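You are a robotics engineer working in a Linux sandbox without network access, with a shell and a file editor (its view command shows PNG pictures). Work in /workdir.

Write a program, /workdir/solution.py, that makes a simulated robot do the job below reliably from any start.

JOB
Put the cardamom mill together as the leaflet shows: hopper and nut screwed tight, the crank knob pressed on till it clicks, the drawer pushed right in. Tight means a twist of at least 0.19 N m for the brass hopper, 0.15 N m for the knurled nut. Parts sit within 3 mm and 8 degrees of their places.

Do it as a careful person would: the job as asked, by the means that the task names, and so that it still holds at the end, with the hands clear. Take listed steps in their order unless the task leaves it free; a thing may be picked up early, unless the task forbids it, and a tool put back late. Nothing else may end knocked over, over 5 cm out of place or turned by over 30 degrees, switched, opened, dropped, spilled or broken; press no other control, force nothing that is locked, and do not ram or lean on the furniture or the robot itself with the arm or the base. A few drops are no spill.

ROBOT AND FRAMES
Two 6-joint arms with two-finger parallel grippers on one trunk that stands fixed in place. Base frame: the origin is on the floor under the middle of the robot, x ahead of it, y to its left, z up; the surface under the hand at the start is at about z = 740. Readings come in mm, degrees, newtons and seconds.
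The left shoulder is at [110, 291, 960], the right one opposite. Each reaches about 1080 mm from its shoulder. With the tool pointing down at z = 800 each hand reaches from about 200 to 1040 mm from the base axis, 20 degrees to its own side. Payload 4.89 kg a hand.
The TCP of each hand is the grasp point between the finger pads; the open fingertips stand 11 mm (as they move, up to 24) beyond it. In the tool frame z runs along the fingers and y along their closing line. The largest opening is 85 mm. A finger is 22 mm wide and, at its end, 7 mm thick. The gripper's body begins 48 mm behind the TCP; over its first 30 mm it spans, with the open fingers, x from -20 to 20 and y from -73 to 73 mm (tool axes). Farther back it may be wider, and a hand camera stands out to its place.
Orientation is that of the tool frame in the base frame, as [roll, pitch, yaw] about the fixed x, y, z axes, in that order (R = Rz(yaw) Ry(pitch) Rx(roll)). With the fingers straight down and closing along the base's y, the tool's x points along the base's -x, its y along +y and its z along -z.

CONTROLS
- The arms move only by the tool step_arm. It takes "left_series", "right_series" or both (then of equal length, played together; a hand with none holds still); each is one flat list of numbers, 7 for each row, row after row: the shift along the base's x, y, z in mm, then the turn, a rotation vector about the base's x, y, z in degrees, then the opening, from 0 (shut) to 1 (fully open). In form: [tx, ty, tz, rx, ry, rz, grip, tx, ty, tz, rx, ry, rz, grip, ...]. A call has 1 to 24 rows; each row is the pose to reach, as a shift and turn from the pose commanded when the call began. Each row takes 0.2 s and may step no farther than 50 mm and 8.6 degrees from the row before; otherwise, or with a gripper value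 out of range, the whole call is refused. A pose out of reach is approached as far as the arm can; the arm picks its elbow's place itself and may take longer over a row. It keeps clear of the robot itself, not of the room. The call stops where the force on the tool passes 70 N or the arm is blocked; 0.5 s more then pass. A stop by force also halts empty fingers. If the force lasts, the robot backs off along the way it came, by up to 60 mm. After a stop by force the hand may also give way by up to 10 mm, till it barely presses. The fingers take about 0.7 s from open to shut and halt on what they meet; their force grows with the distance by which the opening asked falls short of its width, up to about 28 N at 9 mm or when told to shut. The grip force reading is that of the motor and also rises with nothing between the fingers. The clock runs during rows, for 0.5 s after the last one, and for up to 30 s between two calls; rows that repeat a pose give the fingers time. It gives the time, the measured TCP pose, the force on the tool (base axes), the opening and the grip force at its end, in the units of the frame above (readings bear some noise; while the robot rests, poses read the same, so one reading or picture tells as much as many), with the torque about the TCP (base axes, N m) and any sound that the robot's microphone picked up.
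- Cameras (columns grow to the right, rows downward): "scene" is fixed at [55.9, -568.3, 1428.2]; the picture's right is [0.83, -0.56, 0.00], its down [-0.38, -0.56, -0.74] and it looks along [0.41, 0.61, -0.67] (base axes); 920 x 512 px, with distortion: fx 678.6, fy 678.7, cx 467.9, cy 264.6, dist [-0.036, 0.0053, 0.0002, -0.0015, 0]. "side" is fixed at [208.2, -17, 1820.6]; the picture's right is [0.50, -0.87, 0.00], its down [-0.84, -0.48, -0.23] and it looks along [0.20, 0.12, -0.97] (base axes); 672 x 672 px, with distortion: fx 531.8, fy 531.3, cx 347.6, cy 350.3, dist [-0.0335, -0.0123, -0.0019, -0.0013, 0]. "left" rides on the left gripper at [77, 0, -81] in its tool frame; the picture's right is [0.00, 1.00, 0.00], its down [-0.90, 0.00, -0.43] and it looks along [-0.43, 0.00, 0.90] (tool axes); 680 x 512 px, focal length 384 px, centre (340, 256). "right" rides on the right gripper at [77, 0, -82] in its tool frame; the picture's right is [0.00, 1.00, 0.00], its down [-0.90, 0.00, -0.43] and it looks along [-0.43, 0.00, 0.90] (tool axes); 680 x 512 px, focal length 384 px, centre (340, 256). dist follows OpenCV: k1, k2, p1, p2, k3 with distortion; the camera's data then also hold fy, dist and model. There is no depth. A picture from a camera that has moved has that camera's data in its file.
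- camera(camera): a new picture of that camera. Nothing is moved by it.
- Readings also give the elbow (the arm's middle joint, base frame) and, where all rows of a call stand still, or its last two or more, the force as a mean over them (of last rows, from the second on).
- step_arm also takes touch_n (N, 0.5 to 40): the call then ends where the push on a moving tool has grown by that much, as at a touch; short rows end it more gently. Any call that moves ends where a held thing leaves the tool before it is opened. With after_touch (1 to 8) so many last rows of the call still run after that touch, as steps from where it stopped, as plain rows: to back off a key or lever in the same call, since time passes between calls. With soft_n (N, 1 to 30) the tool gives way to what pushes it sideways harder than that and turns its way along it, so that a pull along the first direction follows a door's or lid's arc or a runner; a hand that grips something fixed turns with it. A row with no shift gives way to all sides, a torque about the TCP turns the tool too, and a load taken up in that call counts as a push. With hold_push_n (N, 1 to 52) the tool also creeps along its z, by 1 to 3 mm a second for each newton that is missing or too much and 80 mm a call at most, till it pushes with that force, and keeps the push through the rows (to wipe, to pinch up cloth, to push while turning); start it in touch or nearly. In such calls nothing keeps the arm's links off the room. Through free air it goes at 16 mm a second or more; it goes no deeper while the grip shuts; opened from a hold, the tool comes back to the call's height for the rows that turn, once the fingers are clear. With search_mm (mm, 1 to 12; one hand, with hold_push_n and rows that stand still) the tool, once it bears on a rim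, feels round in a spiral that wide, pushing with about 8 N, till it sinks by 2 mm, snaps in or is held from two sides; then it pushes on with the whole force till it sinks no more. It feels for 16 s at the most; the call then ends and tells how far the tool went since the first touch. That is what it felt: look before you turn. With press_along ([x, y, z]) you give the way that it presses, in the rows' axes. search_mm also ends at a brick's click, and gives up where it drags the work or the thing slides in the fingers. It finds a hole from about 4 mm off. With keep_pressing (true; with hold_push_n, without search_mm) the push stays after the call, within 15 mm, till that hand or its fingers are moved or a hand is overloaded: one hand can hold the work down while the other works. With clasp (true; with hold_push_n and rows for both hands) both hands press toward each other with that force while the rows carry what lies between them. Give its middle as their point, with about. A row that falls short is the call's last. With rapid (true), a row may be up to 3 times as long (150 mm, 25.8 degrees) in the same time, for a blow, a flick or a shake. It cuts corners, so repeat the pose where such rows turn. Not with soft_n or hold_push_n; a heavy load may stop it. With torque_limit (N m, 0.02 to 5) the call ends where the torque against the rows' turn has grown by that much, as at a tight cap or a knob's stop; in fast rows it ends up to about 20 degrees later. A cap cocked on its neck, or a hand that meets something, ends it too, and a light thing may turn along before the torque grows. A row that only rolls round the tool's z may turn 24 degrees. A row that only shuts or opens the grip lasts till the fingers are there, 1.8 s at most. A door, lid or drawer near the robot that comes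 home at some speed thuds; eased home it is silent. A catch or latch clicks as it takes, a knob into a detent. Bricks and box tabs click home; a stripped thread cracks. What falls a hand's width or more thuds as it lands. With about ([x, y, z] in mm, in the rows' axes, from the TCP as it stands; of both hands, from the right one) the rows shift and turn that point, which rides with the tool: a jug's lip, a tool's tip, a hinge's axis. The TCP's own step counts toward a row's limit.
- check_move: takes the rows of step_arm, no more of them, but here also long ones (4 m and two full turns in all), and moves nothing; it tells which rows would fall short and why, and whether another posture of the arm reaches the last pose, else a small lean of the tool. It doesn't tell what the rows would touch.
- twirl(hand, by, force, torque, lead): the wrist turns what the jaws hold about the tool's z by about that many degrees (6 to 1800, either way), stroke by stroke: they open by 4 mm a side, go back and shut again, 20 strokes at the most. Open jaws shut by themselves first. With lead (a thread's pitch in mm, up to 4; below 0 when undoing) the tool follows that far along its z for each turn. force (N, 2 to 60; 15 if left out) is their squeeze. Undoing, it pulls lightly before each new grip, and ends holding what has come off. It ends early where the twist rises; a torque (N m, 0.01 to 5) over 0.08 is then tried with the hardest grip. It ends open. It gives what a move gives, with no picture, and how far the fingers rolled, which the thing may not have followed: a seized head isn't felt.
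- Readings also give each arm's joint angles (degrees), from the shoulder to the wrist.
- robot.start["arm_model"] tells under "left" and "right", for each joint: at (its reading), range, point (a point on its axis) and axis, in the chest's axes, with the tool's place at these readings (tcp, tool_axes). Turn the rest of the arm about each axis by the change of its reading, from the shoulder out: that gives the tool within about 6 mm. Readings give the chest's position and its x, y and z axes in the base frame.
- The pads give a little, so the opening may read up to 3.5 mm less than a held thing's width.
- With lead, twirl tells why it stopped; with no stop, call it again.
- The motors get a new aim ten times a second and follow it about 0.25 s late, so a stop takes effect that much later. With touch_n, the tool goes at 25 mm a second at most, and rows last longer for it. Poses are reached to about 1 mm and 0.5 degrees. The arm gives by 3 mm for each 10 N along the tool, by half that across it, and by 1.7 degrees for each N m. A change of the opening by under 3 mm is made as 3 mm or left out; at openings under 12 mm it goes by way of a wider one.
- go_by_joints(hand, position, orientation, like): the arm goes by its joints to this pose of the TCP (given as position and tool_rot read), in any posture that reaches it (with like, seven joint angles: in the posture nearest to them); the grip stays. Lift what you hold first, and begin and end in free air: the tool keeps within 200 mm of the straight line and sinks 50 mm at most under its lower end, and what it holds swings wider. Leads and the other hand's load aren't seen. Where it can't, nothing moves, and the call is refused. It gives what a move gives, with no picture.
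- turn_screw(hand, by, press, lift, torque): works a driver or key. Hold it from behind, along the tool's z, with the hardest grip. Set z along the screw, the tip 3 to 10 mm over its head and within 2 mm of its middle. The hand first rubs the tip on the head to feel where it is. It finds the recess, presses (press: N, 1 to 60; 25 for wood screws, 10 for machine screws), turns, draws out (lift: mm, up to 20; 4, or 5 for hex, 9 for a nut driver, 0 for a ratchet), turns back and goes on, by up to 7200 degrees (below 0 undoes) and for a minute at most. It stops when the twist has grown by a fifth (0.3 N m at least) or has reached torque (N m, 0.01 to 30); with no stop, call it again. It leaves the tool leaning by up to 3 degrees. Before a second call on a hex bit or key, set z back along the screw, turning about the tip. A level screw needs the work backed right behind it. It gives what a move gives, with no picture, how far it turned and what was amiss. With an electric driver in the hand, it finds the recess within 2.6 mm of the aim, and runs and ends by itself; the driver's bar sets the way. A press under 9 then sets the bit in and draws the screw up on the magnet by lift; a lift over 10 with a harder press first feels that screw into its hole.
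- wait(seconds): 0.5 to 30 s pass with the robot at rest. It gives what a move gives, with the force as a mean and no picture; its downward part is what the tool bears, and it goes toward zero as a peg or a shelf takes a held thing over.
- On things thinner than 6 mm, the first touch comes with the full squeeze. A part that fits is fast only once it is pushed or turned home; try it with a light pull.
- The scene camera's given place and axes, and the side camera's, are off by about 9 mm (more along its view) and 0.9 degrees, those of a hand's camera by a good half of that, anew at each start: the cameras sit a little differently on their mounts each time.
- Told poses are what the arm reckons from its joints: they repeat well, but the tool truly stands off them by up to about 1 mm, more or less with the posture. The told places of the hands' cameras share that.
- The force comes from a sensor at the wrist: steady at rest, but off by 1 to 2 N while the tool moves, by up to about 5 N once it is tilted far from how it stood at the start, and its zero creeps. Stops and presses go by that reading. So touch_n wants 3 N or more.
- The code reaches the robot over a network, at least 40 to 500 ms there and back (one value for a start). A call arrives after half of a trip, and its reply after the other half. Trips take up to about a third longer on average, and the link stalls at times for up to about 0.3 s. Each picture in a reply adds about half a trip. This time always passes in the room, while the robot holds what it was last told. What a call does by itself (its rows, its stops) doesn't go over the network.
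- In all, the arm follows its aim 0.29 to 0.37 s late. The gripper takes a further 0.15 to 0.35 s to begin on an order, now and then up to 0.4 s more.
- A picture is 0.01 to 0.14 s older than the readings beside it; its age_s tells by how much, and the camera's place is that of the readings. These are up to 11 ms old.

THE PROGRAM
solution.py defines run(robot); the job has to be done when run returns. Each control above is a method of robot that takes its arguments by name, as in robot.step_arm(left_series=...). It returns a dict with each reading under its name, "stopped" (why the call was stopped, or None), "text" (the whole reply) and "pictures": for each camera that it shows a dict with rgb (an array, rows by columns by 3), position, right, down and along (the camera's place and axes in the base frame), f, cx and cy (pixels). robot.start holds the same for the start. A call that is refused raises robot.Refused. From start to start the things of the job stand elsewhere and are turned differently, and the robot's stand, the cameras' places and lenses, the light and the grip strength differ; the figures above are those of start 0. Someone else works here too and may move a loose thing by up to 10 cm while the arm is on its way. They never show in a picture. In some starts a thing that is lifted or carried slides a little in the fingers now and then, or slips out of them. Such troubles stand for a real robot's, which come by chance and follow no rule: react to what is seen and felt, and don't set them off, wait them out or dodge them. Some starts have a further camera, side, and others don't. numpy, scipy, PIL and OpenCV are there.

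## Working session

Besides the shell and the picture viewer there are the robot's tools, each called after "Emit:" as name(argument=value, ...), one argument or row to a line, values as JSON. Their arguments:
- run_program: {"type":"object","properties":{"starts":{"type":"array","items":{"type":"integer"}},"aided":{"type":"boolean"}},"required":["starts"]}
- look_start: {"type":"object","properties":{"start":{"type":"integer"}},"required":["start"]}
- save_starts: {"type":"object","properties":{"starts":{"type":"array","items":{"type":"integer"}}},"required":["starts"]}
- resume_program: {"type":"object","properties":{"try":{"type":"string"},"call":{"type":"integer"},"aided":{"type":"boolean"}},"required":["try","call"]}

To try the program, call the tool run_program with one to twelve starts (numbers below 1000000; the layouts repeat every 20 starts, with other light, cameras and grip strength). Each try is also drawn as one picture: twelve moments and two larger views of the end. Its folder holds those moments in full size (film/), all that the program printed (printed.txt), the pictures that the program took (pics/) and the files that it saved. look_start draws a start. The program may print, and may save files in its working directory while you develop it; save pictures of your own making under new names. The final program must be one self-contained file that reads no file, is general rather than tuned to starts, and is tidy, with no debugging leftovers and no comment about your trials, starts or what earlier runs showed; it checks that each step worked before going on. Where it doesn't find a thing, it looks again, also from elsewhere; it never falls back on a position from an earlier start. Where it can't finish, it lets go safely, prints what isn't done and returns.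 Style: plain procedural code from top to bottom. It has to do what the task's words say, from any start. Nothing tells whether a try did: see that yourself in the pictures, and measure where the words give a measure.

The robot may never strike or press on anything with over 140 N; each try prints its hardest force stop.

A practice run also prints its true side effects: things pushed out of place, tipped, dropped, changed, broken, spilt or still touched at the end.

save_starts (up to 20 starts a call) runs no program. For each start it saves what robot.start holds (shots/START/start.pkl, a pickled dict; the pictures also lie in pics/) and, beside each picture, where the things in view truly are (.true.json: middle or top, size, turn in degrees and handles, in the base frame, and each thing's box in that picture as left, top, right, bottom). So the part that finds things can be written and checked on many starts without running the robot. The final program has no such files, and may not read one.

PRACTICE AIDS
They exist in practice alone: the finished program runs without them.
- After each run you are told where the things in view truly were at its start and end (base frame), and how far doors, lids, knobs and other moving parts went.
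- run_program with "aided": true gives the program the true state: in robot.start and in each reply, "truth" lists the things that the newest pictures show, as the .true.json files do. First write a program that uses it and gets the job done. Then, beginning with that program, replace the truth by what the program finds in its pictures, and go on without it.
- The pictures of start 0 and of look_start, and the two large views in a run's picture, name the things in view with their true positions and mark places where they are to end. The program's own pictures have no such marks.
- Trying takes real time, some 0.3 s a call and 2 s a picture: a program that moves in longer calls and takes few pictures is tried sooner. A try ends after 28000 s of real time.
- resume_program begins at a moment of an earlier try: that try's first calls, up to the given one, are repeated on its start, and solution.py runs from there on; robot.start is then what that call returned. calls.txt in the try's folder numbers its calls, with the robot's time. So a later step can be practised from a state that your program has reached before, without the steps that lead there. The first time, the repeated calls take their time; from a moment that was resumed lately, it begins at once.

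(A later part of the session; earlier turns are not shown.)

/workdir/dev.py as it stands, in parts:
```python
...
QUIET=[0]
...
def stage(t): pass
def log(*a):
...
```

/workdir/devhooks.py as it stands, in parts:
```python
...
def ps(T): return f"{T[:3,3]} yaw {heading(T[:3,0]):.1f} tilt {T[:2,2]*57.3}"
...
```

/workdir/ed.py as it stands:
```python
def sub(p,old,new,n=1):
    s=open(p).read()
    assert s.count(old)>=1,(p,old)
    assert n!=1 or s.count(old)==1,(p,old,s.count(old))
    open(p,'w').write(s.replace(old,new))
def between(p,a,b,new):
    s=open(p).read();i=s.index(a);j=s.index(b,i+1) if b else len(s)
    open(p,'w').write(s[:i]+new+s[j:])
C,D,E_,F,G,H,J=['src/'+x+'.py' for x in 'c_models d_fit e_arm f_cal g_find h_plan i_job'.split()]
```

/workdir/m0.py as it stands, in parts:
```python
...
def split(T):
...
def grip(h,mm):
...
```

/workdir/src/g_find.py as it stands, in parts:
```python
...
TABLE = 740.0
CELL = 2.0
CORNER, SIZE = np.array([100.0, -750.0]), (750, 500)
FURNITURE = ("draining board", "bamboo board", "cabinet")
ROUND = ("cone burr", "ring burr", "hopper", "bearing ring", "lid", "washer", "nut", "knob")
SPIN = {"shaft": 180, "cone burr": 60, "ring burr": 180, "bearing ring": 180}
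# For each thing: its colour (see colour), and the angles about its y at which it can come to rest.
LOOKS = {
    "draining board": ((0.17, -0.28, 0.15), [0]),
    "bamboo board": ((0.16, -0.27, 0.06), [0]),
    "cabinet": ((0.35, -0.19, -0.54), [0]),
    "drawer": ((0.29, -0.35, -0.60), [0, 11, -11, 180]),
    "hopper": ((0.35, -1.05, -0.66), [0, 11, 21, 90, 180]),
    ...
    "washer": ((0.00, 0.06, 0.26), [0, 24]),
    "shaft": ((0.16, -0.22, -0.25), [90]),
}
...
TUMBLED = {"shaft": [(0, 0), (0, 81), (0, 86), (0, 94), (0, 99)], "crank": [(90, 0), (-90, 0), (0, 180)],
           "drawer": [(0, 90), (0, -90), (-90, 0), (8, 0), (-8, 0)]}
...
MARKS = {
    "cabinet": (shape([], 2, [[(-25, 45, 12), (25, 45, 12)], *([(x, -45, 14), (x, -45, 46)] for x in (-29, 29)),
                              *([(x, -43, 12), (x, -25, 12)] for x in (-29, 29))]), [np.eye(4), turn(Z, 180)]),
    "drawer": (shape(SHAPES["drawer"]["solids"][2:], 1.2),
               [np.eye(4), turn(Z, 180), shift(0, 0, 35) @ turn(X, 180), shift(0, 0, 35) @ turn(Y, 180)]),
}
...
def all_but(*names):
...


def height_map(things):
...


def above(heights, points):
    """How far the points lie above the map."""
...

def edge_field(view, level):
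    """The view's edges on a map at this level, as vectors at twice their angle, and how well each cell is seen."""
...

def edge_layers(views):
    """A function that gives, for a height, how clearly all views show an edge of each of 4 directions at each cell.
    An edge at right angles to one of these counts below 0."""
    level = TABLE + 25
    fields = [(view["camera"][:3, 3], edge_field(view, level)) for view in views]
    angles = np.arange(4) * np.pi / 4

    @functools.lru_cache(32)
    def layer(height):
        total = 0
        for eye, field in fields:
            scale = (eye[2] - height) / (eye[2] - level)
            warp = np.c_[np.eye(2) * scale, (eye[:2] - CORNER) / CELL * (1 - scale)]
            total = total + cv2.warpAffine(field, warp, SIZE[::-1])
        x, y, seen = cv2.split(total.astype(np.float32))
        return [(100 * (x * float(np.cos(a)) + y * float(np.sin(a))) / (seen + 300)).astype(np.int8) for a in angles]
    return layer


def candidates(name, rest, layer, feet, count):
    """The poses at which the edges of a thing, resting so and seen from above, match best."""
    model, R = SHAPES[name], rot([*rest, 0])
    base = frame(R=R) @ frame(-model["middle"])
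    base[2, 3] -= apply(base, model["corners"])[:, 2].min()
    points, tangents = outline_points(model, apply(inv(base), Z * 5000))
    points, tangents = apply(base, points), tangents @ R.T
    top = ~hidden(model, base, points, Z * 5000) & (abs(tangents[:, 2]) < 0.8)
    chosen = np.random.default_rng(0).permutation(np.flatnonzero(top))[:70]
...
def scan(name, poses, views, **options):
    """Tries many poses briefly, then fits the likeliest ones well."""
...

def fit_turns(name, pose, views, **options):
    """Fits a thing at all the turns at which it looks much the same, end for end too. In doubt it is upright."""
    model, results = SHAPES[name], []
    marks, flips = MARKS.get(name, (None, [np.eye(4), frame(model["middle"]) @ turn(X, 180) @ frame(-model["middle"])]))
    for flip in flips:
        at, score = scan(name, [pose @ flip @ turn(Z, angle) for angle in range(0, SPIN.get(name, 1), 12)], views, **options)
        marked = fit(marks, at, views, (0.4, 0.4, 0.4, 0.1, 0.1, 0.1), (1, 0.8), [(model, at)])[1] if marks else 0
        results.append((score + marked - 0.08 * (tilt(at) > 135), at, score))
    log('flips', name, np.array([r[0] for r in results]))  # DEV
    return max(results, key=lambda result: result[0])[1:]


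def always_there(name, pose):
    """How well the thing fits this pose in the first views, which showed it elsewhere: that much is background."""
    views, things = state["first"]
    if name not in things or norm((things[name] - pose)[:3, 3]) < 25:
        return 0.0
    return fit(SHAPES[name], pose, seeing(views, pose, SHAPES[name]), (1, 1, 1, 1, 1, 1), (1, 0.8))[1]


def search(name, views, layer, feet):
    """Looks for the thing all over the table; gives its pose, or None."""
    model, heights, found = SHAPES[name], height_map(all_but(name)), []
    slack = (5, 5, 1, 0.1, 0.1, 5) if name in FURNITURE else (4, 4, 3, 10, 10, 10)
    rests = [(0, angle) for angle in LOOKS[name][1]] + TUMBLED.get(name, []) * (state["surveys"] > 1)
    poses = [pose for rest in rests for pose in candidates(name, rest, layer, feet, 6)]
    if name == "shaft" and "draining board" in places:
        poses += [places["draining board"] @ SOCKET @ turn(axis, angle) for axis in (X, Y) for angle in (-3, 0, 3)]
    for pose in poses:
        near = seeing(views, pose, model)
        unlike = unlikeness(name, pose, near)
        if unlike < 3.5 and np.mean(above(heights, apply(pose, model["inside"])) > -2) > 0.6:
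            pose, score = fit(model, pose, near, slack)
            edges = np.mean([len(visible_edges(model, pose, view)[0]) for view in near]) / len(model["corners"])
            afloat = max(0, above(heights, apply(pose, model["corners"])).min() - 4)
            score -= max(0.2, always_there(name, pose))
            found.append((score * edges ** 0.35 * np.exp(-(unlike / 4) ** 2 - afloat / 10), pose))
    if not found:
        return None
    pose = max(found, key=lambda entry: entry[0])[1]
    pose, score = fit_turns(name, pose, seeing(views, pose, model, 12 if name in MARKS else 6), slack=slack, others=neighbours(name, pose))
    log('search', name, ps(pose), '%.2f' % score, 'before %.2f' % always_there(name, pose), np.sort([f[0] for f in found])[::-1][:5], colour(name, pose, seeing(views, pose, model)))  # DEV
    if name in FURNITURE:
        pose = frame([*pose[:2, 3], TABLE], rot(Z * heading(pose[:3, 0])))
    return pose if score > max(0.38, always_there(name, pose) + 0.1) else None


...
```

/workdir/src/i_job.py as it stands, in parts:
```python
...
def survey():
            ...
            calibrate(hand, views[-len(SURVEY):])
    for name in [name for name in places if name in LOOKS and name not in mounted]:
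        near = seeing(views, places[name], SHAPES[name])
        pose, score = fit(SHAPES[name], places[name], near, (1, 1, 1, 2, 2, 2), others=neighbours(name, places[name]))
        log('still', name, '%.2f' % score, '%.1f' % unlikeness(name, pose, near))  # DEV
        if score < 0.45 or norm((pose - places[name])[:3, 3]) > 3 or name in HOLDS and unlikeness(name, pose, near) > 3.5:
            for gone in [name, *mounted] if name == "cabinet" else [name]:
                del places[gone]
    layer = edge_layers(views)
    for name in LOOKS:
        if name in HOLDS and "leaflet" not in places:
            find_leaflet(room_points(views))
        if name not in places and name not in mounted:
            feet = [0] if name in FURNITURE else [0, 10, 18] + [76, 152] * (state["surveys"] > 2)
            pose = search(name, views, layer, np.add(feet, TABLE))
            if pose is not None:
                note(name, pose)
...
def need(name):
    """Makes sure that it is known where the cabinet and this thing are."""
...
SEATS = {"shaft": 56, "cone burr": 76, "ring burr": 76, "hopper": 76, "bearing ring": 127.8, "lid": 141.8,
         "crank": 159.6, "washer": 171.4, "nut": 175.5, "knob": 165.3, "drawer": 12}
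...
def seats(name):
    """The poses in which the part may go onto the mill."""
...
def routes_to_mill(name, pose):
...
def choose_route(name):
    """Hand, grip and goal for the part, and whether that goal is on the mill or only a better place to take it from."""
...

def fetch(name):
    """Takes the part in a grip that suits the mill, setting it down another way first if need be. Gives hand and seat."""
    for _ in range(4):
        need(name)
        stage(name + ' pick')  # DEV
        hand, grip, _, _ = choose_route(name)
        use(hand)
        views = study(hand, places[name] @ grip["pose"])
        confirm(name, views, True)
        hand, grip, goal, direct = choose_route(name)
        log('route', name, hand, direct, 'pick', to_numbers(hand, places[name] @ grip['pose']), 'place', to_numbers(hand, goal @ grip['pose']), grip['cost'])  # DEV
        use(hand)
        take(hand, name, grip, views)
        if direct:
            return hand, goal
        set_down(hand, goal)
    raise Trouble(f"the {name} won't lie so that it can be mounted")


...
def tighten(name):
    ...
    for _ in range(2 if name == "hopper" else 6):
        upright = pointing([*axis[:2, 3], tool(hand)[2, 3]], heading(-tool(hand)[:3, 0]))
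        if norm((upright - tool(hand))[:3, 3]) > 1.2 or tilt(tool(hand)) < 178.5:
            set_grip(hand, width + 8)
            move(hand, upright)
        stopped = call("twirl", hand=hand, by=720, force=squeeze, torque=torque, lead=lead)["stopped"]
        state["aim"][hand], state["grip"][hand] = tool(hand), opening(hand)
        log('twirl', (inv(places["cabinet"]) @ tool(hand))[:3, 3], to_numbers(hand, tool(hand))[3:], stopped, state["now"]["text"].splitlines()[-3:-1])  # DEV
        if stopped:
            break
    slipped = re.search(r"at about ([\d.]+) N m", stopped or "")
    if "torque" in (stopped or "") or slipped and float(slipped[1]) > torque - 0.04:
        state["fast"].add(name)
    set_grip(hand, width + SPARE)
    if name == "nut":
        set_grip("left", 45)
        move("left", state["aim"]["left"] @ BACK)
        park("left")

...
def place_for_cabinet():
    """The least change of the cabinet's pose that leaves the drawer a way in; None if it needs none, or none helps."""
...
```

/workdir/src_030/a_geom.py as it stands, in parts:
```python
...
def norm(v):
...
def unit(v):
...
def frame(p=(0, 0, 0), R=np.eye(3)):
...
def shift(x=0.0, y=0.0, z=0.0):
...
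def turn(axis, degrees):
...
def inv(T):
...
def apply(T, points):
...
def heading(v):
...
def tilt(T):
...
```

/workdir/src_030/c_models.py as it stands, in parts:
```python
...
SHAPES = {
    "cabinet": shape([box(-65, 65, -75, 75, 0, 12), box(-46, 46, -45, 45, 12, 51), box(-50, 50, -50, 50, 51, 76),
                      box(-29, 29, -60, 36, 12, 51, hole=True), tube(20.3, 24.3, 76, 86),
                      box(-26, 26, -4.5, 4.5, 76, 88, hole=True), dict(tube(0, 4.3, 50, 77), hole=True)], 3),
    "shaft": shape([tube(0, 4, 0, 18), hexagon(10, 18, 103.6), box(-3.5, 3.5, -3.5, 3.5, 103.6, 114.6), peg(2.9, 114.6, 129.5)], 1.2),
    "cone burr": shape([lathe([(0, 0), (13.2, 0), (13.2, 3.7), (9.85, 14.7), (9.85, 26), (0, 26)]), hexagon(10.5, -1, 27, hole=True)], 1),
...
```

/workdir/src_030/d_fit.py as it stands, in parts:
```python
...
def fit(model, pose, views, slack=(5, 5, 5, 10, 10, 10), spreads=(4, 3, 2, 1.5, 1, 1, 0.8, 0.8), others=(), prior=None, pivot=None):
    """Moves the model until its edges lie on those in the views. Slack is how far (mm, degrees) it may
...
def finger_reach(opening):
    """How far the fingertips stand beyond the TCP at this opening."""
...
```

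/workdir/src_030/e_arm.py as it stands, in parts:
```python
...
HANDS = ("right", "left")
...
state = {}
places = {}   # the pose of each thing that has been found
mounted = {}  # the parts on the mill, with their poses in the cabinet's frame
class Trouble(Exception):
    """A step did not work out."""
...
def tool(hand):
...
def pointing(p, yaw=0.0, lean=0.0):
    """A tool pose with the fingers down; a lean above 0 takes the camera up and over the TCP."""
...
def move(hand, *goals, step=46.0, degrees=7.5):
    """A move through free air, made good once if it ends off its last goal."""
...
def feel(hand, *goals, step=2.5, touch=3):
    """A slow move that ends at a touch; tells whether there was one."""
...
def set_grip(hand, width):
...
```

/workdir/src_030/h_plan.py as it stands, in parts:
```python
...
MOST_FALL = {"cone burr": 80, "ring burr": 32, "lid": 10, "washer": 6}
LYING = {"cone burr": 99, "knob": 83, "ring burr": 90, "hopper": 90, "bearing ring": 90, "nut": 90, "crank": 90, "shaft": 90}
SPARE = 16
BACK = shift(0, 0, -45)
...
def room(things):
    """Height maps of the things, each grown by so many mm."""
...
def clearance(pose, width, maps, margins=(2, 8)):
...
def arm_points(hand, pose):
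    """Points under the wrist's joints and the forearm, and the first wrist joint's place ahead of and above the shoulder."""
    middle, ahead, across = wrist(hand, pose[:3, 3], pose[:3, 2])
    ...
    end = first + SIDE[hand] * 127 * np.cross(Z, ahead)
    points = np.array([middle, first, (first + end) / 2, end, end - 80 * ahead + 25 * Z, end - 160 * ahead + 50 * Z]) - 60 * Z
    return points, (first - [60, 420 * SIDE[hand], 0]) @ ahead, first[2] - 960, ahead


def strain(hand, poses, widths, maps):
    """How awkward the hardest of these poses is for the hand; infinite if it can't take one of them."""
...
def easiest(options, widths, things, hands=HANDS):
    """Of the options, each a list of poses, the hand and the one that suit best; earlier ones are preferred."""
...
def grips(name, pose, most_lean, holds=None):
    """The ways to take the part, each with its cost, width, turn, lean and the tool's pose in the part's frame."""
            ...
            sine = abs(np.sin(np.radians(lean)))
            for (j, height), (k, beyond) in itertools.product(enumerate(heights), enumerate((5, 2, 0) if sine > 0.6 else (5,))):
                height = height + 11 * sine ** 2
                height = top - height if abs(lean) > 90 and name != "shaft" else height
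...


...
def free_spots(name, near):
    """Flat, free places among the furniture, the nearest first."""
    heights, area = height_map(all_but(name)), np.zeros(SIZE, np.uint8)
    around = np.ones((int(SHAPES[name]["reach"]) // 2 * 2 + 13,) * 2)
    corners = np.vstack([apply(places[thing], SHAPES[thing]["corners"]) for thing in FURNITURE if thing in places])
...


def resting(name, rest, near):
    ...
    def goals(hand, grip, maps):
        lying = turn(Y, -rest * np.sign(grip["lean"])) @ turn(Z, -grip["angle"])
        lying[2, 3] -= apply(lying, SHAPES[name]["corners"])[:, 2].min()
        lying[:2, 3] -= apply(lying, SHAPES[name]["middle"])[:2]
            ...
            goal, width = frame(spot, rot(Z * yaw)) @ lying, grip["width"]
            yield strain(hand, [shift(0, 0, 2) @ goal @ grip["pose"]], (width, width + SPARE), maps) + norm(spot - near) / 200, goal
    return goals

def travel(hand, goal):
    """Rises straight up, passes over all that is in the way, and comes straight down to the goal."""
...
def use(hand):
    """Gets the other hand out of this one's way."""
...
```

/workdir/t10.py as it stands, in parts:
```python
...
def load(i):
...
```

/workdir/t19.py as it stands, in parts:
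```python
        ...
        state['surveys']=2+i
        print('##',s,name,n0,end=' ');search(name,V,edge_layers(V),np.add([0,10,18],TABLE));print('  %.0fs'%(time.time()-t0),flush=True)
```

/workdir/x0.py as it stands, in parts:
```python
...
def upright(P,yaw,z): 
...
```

```bash
cd /workdir && cat > p32.py <<'E'
from ed import *
between(G,'def edge_layers','def candidates','''def edge_layers(views, before):
    """A function that gives, for a height, how clearly all views show an edge of each of 4 directions at each cell.
    An edge at right angles to one of these counts below 0. It can leave out the edges that were there before."""
    level, angles = TABLE + 25, np.arange(4) * np.pi / 4
    now, then = ([(view["camera"][:3, 3], edge_field(view, level)) for view in group] for group in (views, before))

    def merged(fields, height):
        total = 0
        for eye, field in fields:
            scale = (eye[2] - height) / (eye[2] - level)
            warp = np.c_[np.eye(2) * scale, (eye[:2] - CORNER) / CELL * (1 - scale)]
            total = total + cv2.warpAffine(field, warp, SIZE[::-1])
        x, y, seen = cv2.split(total.astype(np.float32))
        return np.array([(100 * (x * float(np.cos(a)) + y * float(np.sin(a))) / (seen + 300)).astype(np.int8) for a in angles])

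    @functools.lru_cache(32)
    def layer(height, only_new):
        edges = merged(now, height)
        return edges - np.clip(merged(then, height), np.minimum(edges, 0), np.maximum(edges, 0)) if only_new else edges
    return layer


''')
sub(G,'''    rests = [(0, angle) for angle in LOOKS[name][1]] + TUMBLED.get(name, []) * (state["surveys"] > 1)
    poses = [pose for rest in rests for pose in candidates(name, rest, layer, feet, 6)]
''','''    rests, count, poses = [(0, angle) for angle in LOOKS[name][1]], 6, []
    if name in state["first"][1]:
        rests, count, poses = rests + TUMBLED.get(name, []), 24 if name == "shaft" else 10, [state["first"][1][name]]
    layer = functools.partial(layer, only_new=bool(poses) and state["surveys"] % 3 != 1)
    poses += [pose for rest in rests for pose in candidates(name, rest, layer, feet, count)]
''')
sub(G,'always_there(name, pose) + 0.1)','always_there(name, pose) + 0.2)')
sub(G,'"shaft": ((0.16, -0.22, -0.25), [90])','"shaft": ((0.08, -0.08, -0.25), [90])')
sub(J,'layer = edge_layers(views)','layer = edge_layers(views, state["first"][0])')
sub('t19.py','edge_layers(V)','edge_layers(V,V0)')
sub('t5.py','edge_layers(V)','edge_layers(V,[])')
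E
python3 p32.py; export OMP_NUM_THREADS=1 OPENBLAS_NUM_THREADS=1; python3 t19.py 85:shaft 94:shaft 87:cone_burr 90:washer 90:nut 90:knob 96:washer 96:knob > /tmp/a.txt 2>&1 & python3 t19.py 82:shaft 92:shaft 87:bearing_ring 90:lid 96:nut 96:ring_burr 87:lid > /tmp/b.txt 2>&1; wait; cat /tmp/a.txt /tmp/b.txt | paste - - - | cut -c1-260
```

```text
## 85 shaft 18 flips shaft [0.36 0.34]	search shaft [138.66 428.51 756.99] yaw -146.1 tilt [56.07  5.16] 0.36 before 0.28 [0.05 0.04 0.04 0.03 0.03] [ 0.1  -0.05 -0.16]	  27s
## 85 shaft 30 flips shaft [0.61 0.45]	search shaft [ 580.57 -208.72  750.13] yaw 88.5 tilt [-0.05  0.12] 0.61 before 0.09 [0.28 0.05 0.05 0.05 0.04] [ 0.12 -0.1  -0.35]	  27s
## 85 shaft 42 flips shaft [0.38 0.38]	search shaft [ 609.2  -227.11  745.05] yaw -0.3 tilt [ -0.24 -57.3 ] 0.38 before 0.35 [0.03 0.02 0.02 0.02 0.02] [-0.01  0.08 -0.36]	  16s
## 94 shaft 18 flips shaft [0.66 0.52]	search shaft [ 557.71 -125.43  740.14] yaw 83.6 tilt [-0.   -0.15] 0.66 before 0.14 [0.3  0.06 0.04 0.04 0.03] [ 0.01  0.05 -0.4 ]	  19s
## 94 shaft 30 flips shaft [0.63 0.49]	search shaft [ 558.18 -125.38  740.68] yaw 81.3 tilt [-0.09 -0.06] 0.63 before 0.14 [0.32 0.05 0.04 0.04 0.03] [ 0.04  0.02 -0.35]	  26s
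## 94 shaft 42 flips shaft [0.64 0.51]	search shaft [ 557.9  -125.3   740.24] yaw 84.0 tilt [-0.05 -0.2 ] 0.64 before 0.14 [0.31 0.02 0.02 0.02 0.01] [ 0.04  0.01 -0.4 ]	  15s
## 87 cone burr 57 flips cone burr [0.67 0.34]	search cone burr [ 641.05 -214.5   763.28] yaw 95.5 tilt [ 32.88 -46.02] 0.67 before 0.10 [0.29 0.1  0.07 0.05 0.05] [ 0.04 -0.01 -0.74]	  6s
## 90 washer 168 flips washer [0.79 0.72]	search washer [ 385.93 -192.25  751.05] yaw 1.2 tilt [ 1.05 -2.42] 0.79 before 0.12 [0.41 0.4  0.02 0.01 0.  ] [0.   0.05 0.26]	  4s
## 90 nut 189 flips nut [0.71 0.38]	search nut [ 450.71 -111.01  750.74] yaw 15.4 tilt [-3.48  2.45] 0.71 before 0.12 [0.32 0.31 0.16 0.07 0.02] [ 0.25 -1.02  0.1 ]	  5s
## 90 knob 211 flips knob [0.85 0.45]	search knob [ 317.07 -327.59  750.87] yaw 47.2 tilt [38.41 41.57] 0.85 before 0.06 [0.34 0.34 0.14 0.11 0.1 ] [ 0.43 -0.3  -0.65]	  9s
## 96 washer 237 flips washer [0.74 0.66]	search washer [ 445.27 -152.36  739.86] yaw 0.5 tilt [-0.64  2.31] 0.74 before 0.07 [0.36 0.36 0.02 0.02 0.01] [-0.04  0.13  0.62]	  5s
## 96 knob 286 flips knob [0.7  0.43]	search knob [ 420.54 -170.73  749.69] yaw -64.5 tilt [ 21.55 -52.12] 0.70 before 0.05 [0.27 0.27 0.13 0.12 0.07] [ 0.42 -0.25 -0.67]	  9s
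## 82 shaft 18 flips shaft [0.51 0.46]	search shaft [ 547.9  -130.11  758.94] yaw 146.5 tilt [35.65 44.26] 0.51 before 0.00 [0.23 0.2  0.2  0.19 0.18] [ 0.    0.08 -0.32]	  33s
## 82 shaft 30 flips shaft [0.49 0.44]	search shaft [ 547.82 -130.59  758.55] yaw 146.2 tilt [35.79 44.24] 0.49 before 0.00 [0.21 0.2  0.19 0.19 0.18] [ 0.01  0.08 -0.48]	  32s
## 82 shaft 45 flips shaft [0.35 0.34]	search shaft [465.16 -96.97 747.4 ] yaw 83.1 tilt [-57.18   3.17] 0.35 before 0.37 [0.03 0.03 0.03 0.03 0.02] [-0.04  0.1  -0.21]	  15s
## 92 shaft 18 flips shaft [0.63 0.55]	search shaft [663.84 -64.5  743.89] yaw -45.2 tilt [-40.88 -39.83] 0.63 before 0.08 [0.31 0.28 0.25 0.25 0.24] [-0.02  0.09 -0.25]	  37s
## 92 shaft 30 flips shaft [0.56 0.52]	search shaft [ 576.98 -149.15  754.64] yaw -53.0 tilt [40.82 39.85] 0.56 before 0.08 [0.27 0.22 0.22 0.22 0.22] [-0.01  0.1  -0.26]	  39s
## 92 shaft 42 flips shaft [0.62 0.55]	search shaft [663.77 -64.39 743.86] yaw -45.4 tilt [-40.91 -39.79] 0.62 before 0.08 [0.3  0.28 0.26 0.23 0.2 ] [-0.02  0.1  -0.22]	  36s
## 87 bearing ring 123 flips bearing ring [0.55 0.53]	search bearing ring [554.99 128.6  765.87] yaw 60.6 tilt [-0.37 -3.88] 0.63 before 0.09 [0.28 0.23 0.19 0.17 0.17] [-0.    0.06 -0.92]	  15s
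## 87 bearing ring 140 flips bearing ring [0.71 0.37]	search bearing ring [576.63 220.92 750.02] yaw 65.0 tilt [-0.24 -0.97] 0.71 before 0.14 [0.3  0.3  0.24 0.14 0.13] [ 0.01  0.06 -1.18]	  14s
## 90 lid 126 flips lid [0.7  0.65]	search lid [440.98 371.21 749.36] yaw 2.9 tilt [ 1.66 -0.58] 0.70 before 0.11 [0.35 0.34 0.34 0.34 0.34] [ 0.21 -0.23 -0.09]	  6s
## 96 nut 258 flips nut [0.56 0.61]	search nut [ 436.28 -199.05  734.88] yaw -179.5 tilt [-0.22  0.17] 0.61 before 0.05 [0.29 0.23 0.23 0.05 0.03] [ 0.21 -0.9   0.08]	  5s
## 96 ring burr 60 flips ring burr [0.61 0.53]	search ring burr [581.59  19.19 739.94] yaw 149.5 tilt [-0.23 -0.04] 0.61 before 0.10 [0.24 0.23 0.12 0.1  0.07] [ 0.02  0.04 -0.24]	  11s
## 87 lid 161 flips lid [0.7  0.63]	search lid [505.99 290.1  749.76] yaw 53.7 tilt [ 0.17 -1.34] 0.70 before 0.11 [0.36 0.36 0.36 0.36 0.36] [ 0.23 -0.28 -0.05]	  6s
```

```bash
cd /workdir && cat > p33.py <<'E'
from ed import *
between(G,'def fit_turns','def always_there','''def fit_turns(name, pose, views, **options):
    """Fits a thing at all the turns at which it looks much the same, end for end too. In doubt it is upright."""
    model, heights, results = SHAPES[name], height_map(all_but(name)), []
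    marks, flips = MARKS.get(name, (None, [np.eye(4), frame(model["middle"]) @ turn(X, 180) @ frame(-model["middle"])]))
    for flip in flips[:1] if name in ALIKE_OVER else flips:
        at, score = scan(name, [pose @ flip @ turn(Z, angle) for angle in range(0, SPIN.get(name, 1), 12)], views, **options)
        marked = fit(marks, at, views, (0.4, 0.4, 0.4, 0.1, 0.1, 0.1), (1, 0.8), [(model, at)])[1] if marks else 0
        gap = np.clip(abs(above(heights, apply(at, model["corners"])).min()), 2, 6)
        results.append((score + marked - 0.04 * (tilt(at) > 135) - 0.015 * gap * (name in ROUND), at, score))
    log('flips', name, np.array([r[0] for r in results]))  # DEV
    return max(results, key=lambda result: result[0])[1:]


''')
sub(G,'''SPIN = {''','''ALIKE_OVER = ("bamboo board", "ring burr", "lid", "washer")
SPIN = {''')
# arm model
sub(H,'''    points = np.array([middle, first, (first + end) / 2, end, end - 80 * ahead + 25 * Z, end - 160 * ahead + 50 * Z]) - 60 * Z
''','''    points = np.array([middle, first, (first + end) / 2, end, end - 80 * ahead, end - 160 * ahead])
    points[:, 2] -= 60, 65, 80, 100, 55, 10
''')
sub(H,'''"crank": 90, "shaft": 90}''','''"crank": 90, "shaft": 90, "drawer": 90}''')
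sub(H,'''        lying[2, 3] -= apply''','''        if name == "drawer" and lying[2, 1] > 0.5:  # it can't stand on its knob
            return
        lying[2, 3] -= apply''')
sub(E_,'''        if stopped:
            return True
''','''        if "blocked" in (stopped or ""):
            state["barred"].append((hand, tool(hand)))
            raise Trouble(f"the {hand} arm met something")
        if stopped:
            return True
''')
sub(J,'''def fetch(name):''','''def tip_drawer():
    """Pushes the drawer, which lies on its side, over onto its bottom with the shut fingertips."""
    stage('drawer tip')  # DEV
    corners, way = apply(places["drawer"], SHAPES["drawer"]["hulls"][0]), -unit(places["drawer"][:3, 2] * [1, 1, 0])
    point = np.r_[corners.mean(0)[:2], corners[:, 2].max() - 8 + finger_reach(0)]
    options = [[pointing(point + way * far, heading(way) + yaw) for far in (-40, 15)] for yaw in (0, 180)]
    hand, poses = easiest(options, [0], all_but("drawer"))
    use(hand)
    set_grip(hand, 0)
    travel(hand, poses[0])
    del places["drawer"]
    feel(hand, poses[1], touch=6)
    move(hand, state["aim"][hand] @ BACK)


def fetch(name):''')
sub(J,'''    for _ in range(4):
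        need(name)
''','''    for _ in range(4):
        need(name)
        if name == "drawer" and abs(places[name][2, 0]) > 0.7:
            tip_drawer()
            continue
''')
E
python3 p33.py; cat t15.py; cat t16.py; cat t9.py
```

```text
"""planner stress test with dropped parts: t15.py seed n"""
from dev import *
import sys,collections
QUIET[0]=1
rng=np.random.default_rng(int(sys.argv[1]));res=collections.defaultdict(list);bad=[]
names=list(SEATS)
RESTS={'shaft':[90],'cone burr':[0,99,99,180],'ring burr':[0,90],'hopper':[0,90,180],'bearing ring':[0,180],'lid':[0],'crank':[0,170,90],'washer':[0],'nut':[0,90,180],'knob':[0,83,83,180],'drawer':[0,180]}
for it in range(int(sys.argv[2])):
    i=rng.integers(20);n=names[it%len(names)] if len(sys.argv)<4 else sys.argv[3]
    P,SHAPES['leaflet'],_,_=pickle.load(open(f'places{i}.pkl','rb'));places.clear();places.update(P);mounted.clear()
    state['breadth']=max([600] + [abs(places[name][1, 3]) + 390 for name in FURNITURE if name in places])
    G=place_for_cabinet() if i in(3,8) else None
    if G is not None: places['cabinet']=G
    C=places['cabinet']
    for m in names[:names.index(n)]: places[m]=seats(m)[0];mounted[m]=inv(C)@places[m]
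    rest=rng.choice(RESTS[n]);H=height_map(all_but(n));o=places[n][:3,3]
    for _ in range(100):
        p=o+(C[:3,3]-o)*rng.uniform(0,0.8)+rng.normal(0,35,3)
        T=turn(Z,rng.uniform(0,360))@turn(X if n=='crank' and rest==90 else Y,rest)@frame(-SHAPES[n]['middle']);T[:2,3]+=p[:2]
        c=apply(T,SHAPES[n]['corners']);h=c[:,2]-above(H,c)
        if h.max()==h.min() and h.max()<755: T[2,3]+=h.max()-c[:,2].min();break
    else: continue
    places[n]=T;t0=time.time();out='loop'
    try:
        for k in range(4):
            hand,g,goal,direct=choose_route(n);places[n]=goal
            if direct: out=str(k);break
    except Trouble: out='NO'
    if out in('NO','loop'): bad.append((int(i),n,T))
    res[n,int(rest)].append(out+('(%.0fs)'%(time.time()-t0) if time.time()-t0>12 else ''))
for k in sorted(res): print(k,' '.join(res[k]))
pickle.dump(bad,open(f'bad{sys.argv[1]}.pkl','wb'))
from dev import *
QUIET[0]=1
names=list(SEATS)
for i,n,T in pickle.load(open('bad1.pkl','rb'))+pickle.load(open('bad2.pkl','rb')):
    if n=='drawer' and tilt(T)>100: continue
    P,SHAPES['leaflet'],_,_=pickle.load(open(f'places{i}.pkl','rb'));places.clear();places.update(P);mounted.clear()
    state['breadth']=max([600] + [abs(places[name][1, 3]) + 390 for name in FURNITURE if name in places])
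    G=place_for_cabinet() if i in(3,8) else None
    if G is not None: places['cabinet']=G
    C=places['cabinet']
    for m in names[:names.index(n)]: places[m]=seats(m)[0];mounted[m]=inv(C)@places[m]
    places[n]=T;out='loop';t0=time.time()
    maps=room(all_but(n));gs=list(grips(n,T,180))
    fr=np.array([min(clearance(T@g['pose'],w,maps) for w in(g['width'],g['width']+16)) for g in gs])
    try:
        for k in range(4):
            hand,g,goal,direct=choose_route(n);places[n]=goal
            if direct: out=f"{k} {hand} lean {g['lean']}";break
    except Trouble: out='NO'
    print(i,n,'tilt %.0f'%tilt(T),'in cab',apply(inv(C)@T,SHAPES[n]['middle']).round(),'at',T[:3,3].round(),'free grips',(fr>0).sum(),'of',len(gs),'best %.1f'%fr.max(),out,'%.0fs'%(time.time()-t0))
from dev import *
import sys
QUIET[0]=1
for i in map(int,sys.argv[1:]):
    t0=time.time();P,SHAPES['leaflet'],_,_=pickle.load(open(f'places{i}.pkl','rb'));places.clear();places.update(P);mounted.clear()
    state['breadth']=max([600] + [abs(places[name][1, 3]) + 390 for name in FURNITURE if name in places])
    C=places['cabinet'];G=place_for_cabinet();out=f'{i}: '
    if G is not None: out+='SHIFT '+ps(inv(C)@G)[:30];C=places['cabinet']=G
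    for n in SEATS:
        try:
            for k in range(3):
                hand,g,goal,direct=choose_route(n);state['hand']=hand;grip=g['pose']
                a,b=to_numbers(hand,places[n]@grip),to_numbers(hand,goal@grip)
                out+=f" | {n[:4]} {hand[0]}{'' if direct else ' STAGE'} {norm(a[3:5]):.0f}/{norm(b[3:5]):.0f}"+(f" c{g['cost']}" if g['cost']>.3 else '')
                if direct:
                    d=fall(n,goal@grip,g['width'],room(all_but(n)))
                    if d>3: out+=f' f{d:.0f}'
                places[n]=goal
                if direct: break
        except Trouble as e: out+=f' | {e}';places[n]=seats(n)[0]
        mounted[n]=inv(C)@places[n]
        if n=='knob':
            A=C@turn(Z,heading(C[:3,0])-heading(places['crank'][:3,0]))@inv(C)
            crank=places['crank'];poses=[pointing(apply(crank, [62, 0, 4]), heading(crank[:3, 0]), lean) @ shift(0, 0, -23) for lean in (60, 52,45)]
            out+=' fork '+''.join('+' if easiest([[pose, pose @ BACK]], [45], all_but("crank","knob"), ["left"])[0] else '-' for pose in poses)
            for m in('crank','knob'): places[m]=A@places[m]
    h,p=easiest(pushes(C,52),[0],all_but('drawer'));out+=f" push {h} {norm(to_numbers(h,p[0])[3:5]) if h else -1:.0f}"
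    print(out,'%.0fs'%(time.time()-t0),flush=True)
```

```bash
cd /workdir && sed -i "s/'shaft':\[90\]/'shaft':[90,90,0]/; s/'crank':\[0,170,90\]/'crank':[0,170,90,-90]/; s/'drawer':\[0,180\]/'drawer':[0,180,-90]/; s/X if n=='crank' and rest==90/X if n in('crank','drawer') and abs(rest)==90/" t15.py && export OMP_NUM_THREADS=1 OPENBLAS_NUM_THREADS=1; (python3 t9.py 0 1 2 3 4 5 6 7 8 9 10 11 12 13 14 15 16 17 18 19 | cut -c1-300) > /tmp/a.txt 2>&1 & (python3 t15.py 1 30 shaft; python3 t15.py 2 24 drawer; python3 t15.py 3 20 crank) > /tmp/b.txt 2>&1; wait; cat /tmp/a.txt /tmp/b.txt
```

```text
0:  | shaf r 0/0 | cone r 0/0 f26 | ring l 30/30 | hopp l 1/0 | bear l 1/0 | lid l 10/10 | cran r 8/10 | wash r 2/0 | nut r 2/0 | knob r 1/0 fork +++ | draw l 30/30 push left 10 9s
1:  | shaf l 0/0 | cone r 1/0 f26 | ring l 30/30 | hopp l 0/0 | bear l 1/0 | lid l 0/0 | cran r 5/10 | wash r 8/0 | nut r 1/0 | knob r 44/40 fork +++ | draw l 30/30 push left 10 6s
2:  | shaf r 0/0 | cone r STAGE 48/50 c0.6 | cone r 0/0 f26 | ring l 30/30 | hopp l 15/0 | bear l 1/0 | lid l 0/0 | cran r 8/0 | wash r 3/0 | nut r 4/0 | knob r 0/0 fork +++ | draw l 10/10 push right 10 11s
3: SHIFT [-0. 40.  0.] yaw -12.0 tilt [ | shaf r 0/0 | cone r 0/0 f26 | ring l 30/30 | hopp l 1/0 | bear l 1/0 | lid l 1/0 | cran r 21/20 c1.0 | wash r 1/0 | nut r 0/0 | knob r STAGE 44/70 | knob r 0/0 fork +++ | draw l STAGE 0/0 | draw r 10/10 push right 10 13s
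4:  | shaf r 0/0 | cone r 2/0 f26 | ring l 15/30 | hopp l 1/0 | bear l 0/0 | lid l 1/0 | cran r 10/10 c1.0 | wash r 2/0 | nut r 2/0 | knob r STAGE 42/70 | knob r 0/0 fork +++ | draw l 10/10 push left 10 11s
5:  | shaf r 0/0 | cone r 1/0 f26 | ring l 30/30 | hopp l 1/0 | bear l 1/0 | lid l 1/0 | cran r 2/10 | wash r 3/0 | nut r 2/0 | knob r 23/60 fork +++ | draw r 10/10 push right 10 6s
6:  | shaf r 0/0 | cone r 1/0 f26 | ring l 30/30 | hopp l 10/0 | bear l 1/0 | lid l 17/0 | cran r 8/0 | wash r 3/0 | nut r 2/0 | knob r 0/0 fork +++ | draw r 10/10 push right 10 9s
7:  | shaf r 0/0 | cone r 0/0 f26 | ring l 29/30 | hopp l 1/0 | bear l 1/0 | lid l 1/0 | cran r 0/0 | wash r 3/0 | nut r 2/0 | knob r 43/40 fork +++ | draw l 10/10 push left 10 7s
8: SHIFT [-0. 20.  0.] yaw -12.0 tilt [ | shaf l 0/0 | cone r 1/0 f26 | ring l 30/30 | hopp l 0/0 | bear r 10/10 | lid l 1/0 | cran r 1/0 c1.0 | wash r 1/0 | nut r 2/0 | knob r 22/60 fork +++ | draw l 9/0 push left 10 7s
9:  | shaf r 0/0 | cone r 1/0 f26 | ring l 30/30 | hopp l 1/0 | bear l 0/0 | lid l 0/0 | cran r 0/0 | wash r 3/0 | nut r 1/0 | knob r 32/50 c1.2 fork +++ | draw r 10/10 push right 10 6s
10:  | shaf r 0/0 | cone r 3/30 | ring l 30/30 | hopp l 0/0 | bear l 1/0 | lid l 0/0 | cran r 20/20 c1.0 | wash r 2/0 | nut r 2/0 | knob r 43/40 fork +++ | draw r 0/0 push right 10 7s
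11:  | shaf r 0/0 | cone r 1/0 f26 | ring l 30/30 | hopp l 0/0 | bear l 0/0 | lid l 0/0 | cran r 9/0 c0.5 | wash r 6/0 | nut r 1/0 | knob r 0/0 fork +++ | draw r 10/10 push right 10 9s
12:  | shaf r 0/0 | cone r 0/0 f26 | ring l 30/30 | hopp l 1/0 | bear l 0/0 | lid l 12/0 | cran r 10/10 c1.0 | wash r 5/0 | nut r 2/0 | knob r 43/40 fork +++ | draw l 10/10 push left 10 7s
13:  | shaf r 0/0 | cone r 0/0 f26 | ring l 19/30 | hopp l 16/0 | bear l 2/0 | lid l 0/0 | cran r 0/0 | wash r 7/0 | nut r 4/0 | knob r 34/50 fork +++ | draw l 10/10 push left 10 7s
14:  | shaf r 0/0 | cone r STAGE 39/60 c0.6 | cone r 0/0 f26 | ring l 17/30 | hopp l 1/0 | bear l 0/0 | lid l 0/0 | cran r 1/0 c1.0 | wash r 4/0 | nut r 1/0 | knob r 0/0 fork +++ | draw l 0/0 push left 10 11s
15:  | shaf l 0/0 | cone r 1/0 f26 | ring l 30/30 | hopp l 0/0 | bear l 1/0 | lid l 8/10 | cran r 3/0 | wash r 2/0 | nut r 2/0 | knob r 1/0 fork +++ | draw l STAGE 20/20 | draw l 0/0 push left 10 11s
16:  | shaf r 0/0 | cone r 1/0 f26 | ring r 30/30 | hopp l 19/0 | bear l 1/0 | lid l 0/0 | cran r 7/0 c1.0 | wash r 5/0 | nut r 2/0 | knob r 23/60 c0.6 fork +++ | draw r 10/10 push right 10 7s
17:  | shaf r 0/0 | cone r 0/0 f26 | ring l 32/30 | hopp l 10/0 | bear l 0/0 | lid l 12/0 | cran r 0/0 c1.0 | wash r 1/0 | nut r 1/0 | knob l 24/60 c1.2 fork +++ | draw l 10/10 push left 10 6s
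18:  | shaf r 0/0 | cone r STAGE 47/50 c1.45 | cone r 0/0 f26 | ring r 16/30 | hopp l 0/0 | bear l 0/0 | lid l 18/0 | cran r 0/0 | wash r 1/0 | nut r 4/0 | knob r STAGE 11/70 | knob r 0/0 fork +++ | draw r 10/10 push right 10 14s
19:  | shaf r 10/10 | cone r 11/10 f26 | ring l 30/30 | hopp l 1/0 | bear l 21/0 | lid l 0/0 | cran r 1/0 | wash r 1/0 | nut r 2/0 | knob r 33/50 fork +++ | draw r 10/10 push right 10 8s
('shaft', 0) 0 0 0 0 0 0 0 0 0 0 0
('shaft', 90) NO NO 1 NO 0 0 NO 0 0 NO 1 NO 0 1 0 0 0 NO 0
('drawer', -90) 1 0 0 NO(43s) 0 1 NO(49s) 1
('drawer', 0) 0 0 0 0 0 1 0 1
('drawer', 180) 1 1 1 1 1 NO 1 1
('crank', -90) 1 2 1 1 1
('crank', 0) 0 0 0 0
('crank', 90) 1 1 1 2
('crank', 170) 2(14s) 2 2 2 2 2 2
```

```bash
cd /workdir && cat > t16.py <<'E'
from dev import *
import sys,collections
QUIET[0]=1
names=list(SEATS)
for i,n,T in sum((pickle.load(open(f'bad{k}.pkl','rb')) for k in sys.argv[1:]),[]):
    P,SHAPES['leaflet'],_,_=pickle.load(open(f'places{i}.pkl','rb'));places.clear();places.update(P);mounted.clear()
    state['breadth']=max([600] + [abs(places[name][1, 3]) + 390 for name in FURNITURE if name in places])
    G=place_for_cabinet() if i in(3,8) else None
    if G is not None: places['cabinet']=G
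    C=places['cabinet']
    for m in names[:names.index(n)]: places[m]=seats(m)[0];mounted[m]=inv(C)@places[m]
    places[n]=T;out='loop';t0=time.time()
    maps=room(all_but(n));gs=list(grips(n,T,180))
    fr=np.array([min(clearance(T@g['pose'],w,maps) for w in(g['width'],g['width']+8)) for g in gs])
    ok=collections.Counter(int(g['lean']) for g,f in zip(gs,fr) if f>0 and min(strain(h,[T@g['pose']],[g['width']],maps) for h in HANDS)<np.inf)
    try:
        for k in range(4):
            hand,g,goal,direct=choose_route(n);places[n]=goal
            if direct: out=f"{k} {hand} lean {g['lean']}";break
    except Trouble: out='NO'
    print(i,n,'tilt %.0f'%tilt(T),'cab',C[:2,3].round(),'in cab',apply(inv(C)@T,SHAPES[n]['middle']).round(),'at',T[:3,3].round(),'free grips',(fr>0).sum(),'of',len(gs),'best %.1f'%fr.max(),dict(ok),out,'%.0fs'%(time.time()-t0))
E
python3 t16.py 1 2
```

```text
9 shaft tilt 90 cab [599.  -5.] in cab [ 90. -60.   5.] at [ 644. -131.  745.] free grips 0 of 483 best -2.2 {} NO 1s
19 shaft tilt 90 cab [759. -30.] in cab [  55. -104.    5.] at [ 765. -120.  745.] free grips 24 of 483 best 2.0 {90: 8, -90: 8, -80: 4} NO 1s
8 shaft tilt 90 cab [524.  83.] in cab [ -4. -89.   5.] at [432.  22. 745.] free grips 0 of 483 best -15.4 {} NO 1s
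5 shaft tilt 90 cab [532. -39.] in cab [121.  -1.   5.] at [ 650. -161.  745.] free grips 20 of 483 best 5.0 {100: 7, 110: 4, -100: 1, 80: 2, 90: 4, -80: 2} NO 1s
3 shaft tilt 90 cab [640.  -6.] in cab [ -59. -100.    5.] at [ 753. -119.  745.] free grips 20 of 483 best 3.1 {80: 1, 90: 4, 100: 4, 110: 1, -110: 1, -100: 4, -90: 4, -80: 1} NO 1s
15 shaft tilt 90 cab [504.  83.] in cab [12. 99.  5.] at [535. -41. 745.] free grips 2 of 483 best 0.3 {110: 1, -110: 1} NO 1s
8 shaft tilt 90 cab [524.  83.] in cab [  8. -87.   5.] at [564. -28. 745.] free grips 0 of 483 best -13.9 {} NO 1s
4 drawer tilt 90 cab [493.  -4.] in cab [  75. -114.   49.] at [369.  72. 780.] free grips 148 of 276 best 64.1 {-140: 12, -130: 12, -120: 12, -110: 12, -100: 12, -90: 6, -80: 6, 80: 6, 90: 6, 100: 12, 110: 12, 120: 12, 130: 12, 140: 12, 150: 4} NO 39s
4 drawer tilt 90 cab [493.  -4.] in cab [ 138. -154.   49.] at [329.  89. 780.] free grips 241 of 276 best 64.1 {-120: 6, -110: 12, -100: 12, -90: 12, -80: 12, -70: 12, -60: 12, -50: 12, -40: 12, -30: 4, 30: 2, 40: 12, 50: 12, 60: 12, 70: 12, 80: 12, 90: 12, 100: 12, 110: 12, 120: 8, 130: 6} NO 43s
4 drawer tilt 180 cab [493.  -4.] in cab [116. -69.  18.] at [354.  29. 775.] free grips 90 of 200 best 18.0 {-170: 7, 130: 6, 140: 12, 150: 4, 160: 4, 170: 5, 180: 6, -160: 6, -150: 4, -140: 12, -130: 12, -120: 12} NO 4s
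```

```bash
cd /workdir && cat > p34.py <<'E'
from ed import *
sub(H,'''np.ones((int(SHAPES[name]["reach"]) // 2 * 2 + 13,) * 2)''','''np.ones((int(min(SHAPES[name]["reach"], 40)) // 2 * 2 + 13,) * 2)''')
sub(H,'''            yield strain(hand, [shift(0, 0, 2) @ goal @ grip["pose"]], (width, width + SPARE), maps) + norm(spot - near) / 200, goal
''','''            if above(maps[16], apply(goal, SHAPES[name]["corners"])).min() > -1:
                yield strain(hand, [shift(0, 0, 2) @ goal @ grip["pose"]], (width, width + SPARE), maps) + norm(spot - near) / 200, goal
''')
sub(H,'''            for (j, height), (k, beyond) in itertools.product(enumerate(heights), enumerate((5, 2, 0) if sine > 0.6 else (5,))):
''','''            depths = (5, 2, 0, -2)[:1 if sine < 0.6 else 4 if name == "shaft" else 3]
            for (j, height), (k, beyond) in itertools.product(enumerate(heights), enumerate(depths)):
''')
E
python3 p34.py;  python3 t16.py 1 2
```

```text
9 shaft tilt 90 cab [599.  -5.] in cab [ 90. -60.   5.] at [ 644. -131.  745.] free grips 0 of 637 best -0.2 {} NO 1s
19 shaft tilt 90 cab [759. -30.] in cab [  55. -104.    5.] at [ 765. -120.  745.] free grips 52 of 637 best 4.0 {90: 12, 100: 1, -100: 1, -90: 12, -80: 9, 80: 1, -70: 1} 1 right lean -70 2s
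8 shaft tilt 90 cab [524.  83.] in cab [ -4. -89.   5.] at [432.  22. 745.] free grips 0 of 637 best -12.9 {} NO 1s
5 shaft tilt 90 cab [532. -39.] in cab [121.  -1.   5.] at [ 650. -161.  745.] free grips 36 of 637 best 7.0 {100: 12, 110: 8, -100: 2, 80: 3, 90: 6, -80: 3} 1 right lean 80 1s
3 shaft tilt 90 cab [640.  -6.] in cab [ -59. -100.    5.] at [ 753. -119.  745.] free grips 39 of 637 best 5.0 {120: 2, -120: 1, 80: 2, 90: 6, 100: 7, 110: 4, -110: 2, -100: 7, -90: 6, -80: 2} 1 right lean -70 2s
15 shaft tilt 90 cab [504.  83.] in cab [12. 99.  5.] at [535. -41. 745.] free grips 8 of 637 best 2.1 {100: 1, 110: 2, 120: 1, -120: 1, -110: 2, -100: 1} 1 left lean -70 2s
8 shaft tilt 90 cab [524.  83.] in cab [  8. -87.   5.] at [564. -28. 745.] free grips 0 of 637 best -10.9 {} NO 1s
4 drawer tilt 90 cab [493.  -4.] in cab [  75. -114.   49.] at [369.  72. 780.] free grips 148 of 276 best 64.1 {-140: 12, -130: 12, -120: 12, -110: 12, -100: 12, -90: 6, -80: 6, 80: 6, 90: 6, 100: 12, 110: 12, 120: 12, 130: 12, 140: 12, 150: 4} NO 39s
4 drawer tilt 90 cab [493.  -4.] in cab [ 138. -154.   49.] at [329.  89. 780.] free grips 241 of 276 best 64.1 {-120: 6, -110: 12, -100: 12, -90: 12, -80: 12, -70: 12, -60: 12, -50: 12, -40: 12, -30: 4, 30: 2, 40: 12, 50: 12, 60: 12, 70: 12, 80: 12, 90: 12, 100: 12, 110: 12, 120: 8, 130: 6} NO 46s
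4 drawer tilt 180 cab [493.  -4.] in cab [116. -69.  18.] at [354.  29. 775.] free grips 90 of 200 best 18.0 {-170: 7, 130: 6, 140: 12, 150: 4, 160: 4, 170: 5, 180: 6, -160: 6, -150: 4, -140: 12, -130: 12, -120: 12} NO 5s
```

```bash
cd /workdir && cat > /tmp/t.py <<'E'
exec(open('t16.py').read().split('    places[n]=T')[0].replace("for k in sys.argv[1:]),[]):","for k in '2'),[])[:1]:"))
print(ps(C),places['drawer'][:3,3]);print([(r[0],r[1],r[2]['angle'],r[2]['lean'],r[2]['cost']) for r in routes_to_mill('drawer',places['drawer'])][:5])
print(np.array(free_spots('drawer',T[:3,3])))
for k in ('hopper','knob','crank'): print(k,apply(inv(C),places[k][:3,3]))
E
python3 /tmp/t.py
```

```text
[493.    -3.87 740.  ] yaw -161.3 tilt [0. 0.] [275.91 146.92 749.66]
[]
[[354.  72. 740.]
 [352.   2. 740.]
 [382. 190. 750.]
 [452. 182. 750.]
 [370. -66. 740.]
 [314. 208. 750.]
 [422. 248. 750.]
 [354. 266. 750.]]
hopper [ 0.  0. 76.]
knob [-22.44 -66.31 165.3 ]
crank [  0.    0.  159.6]
```

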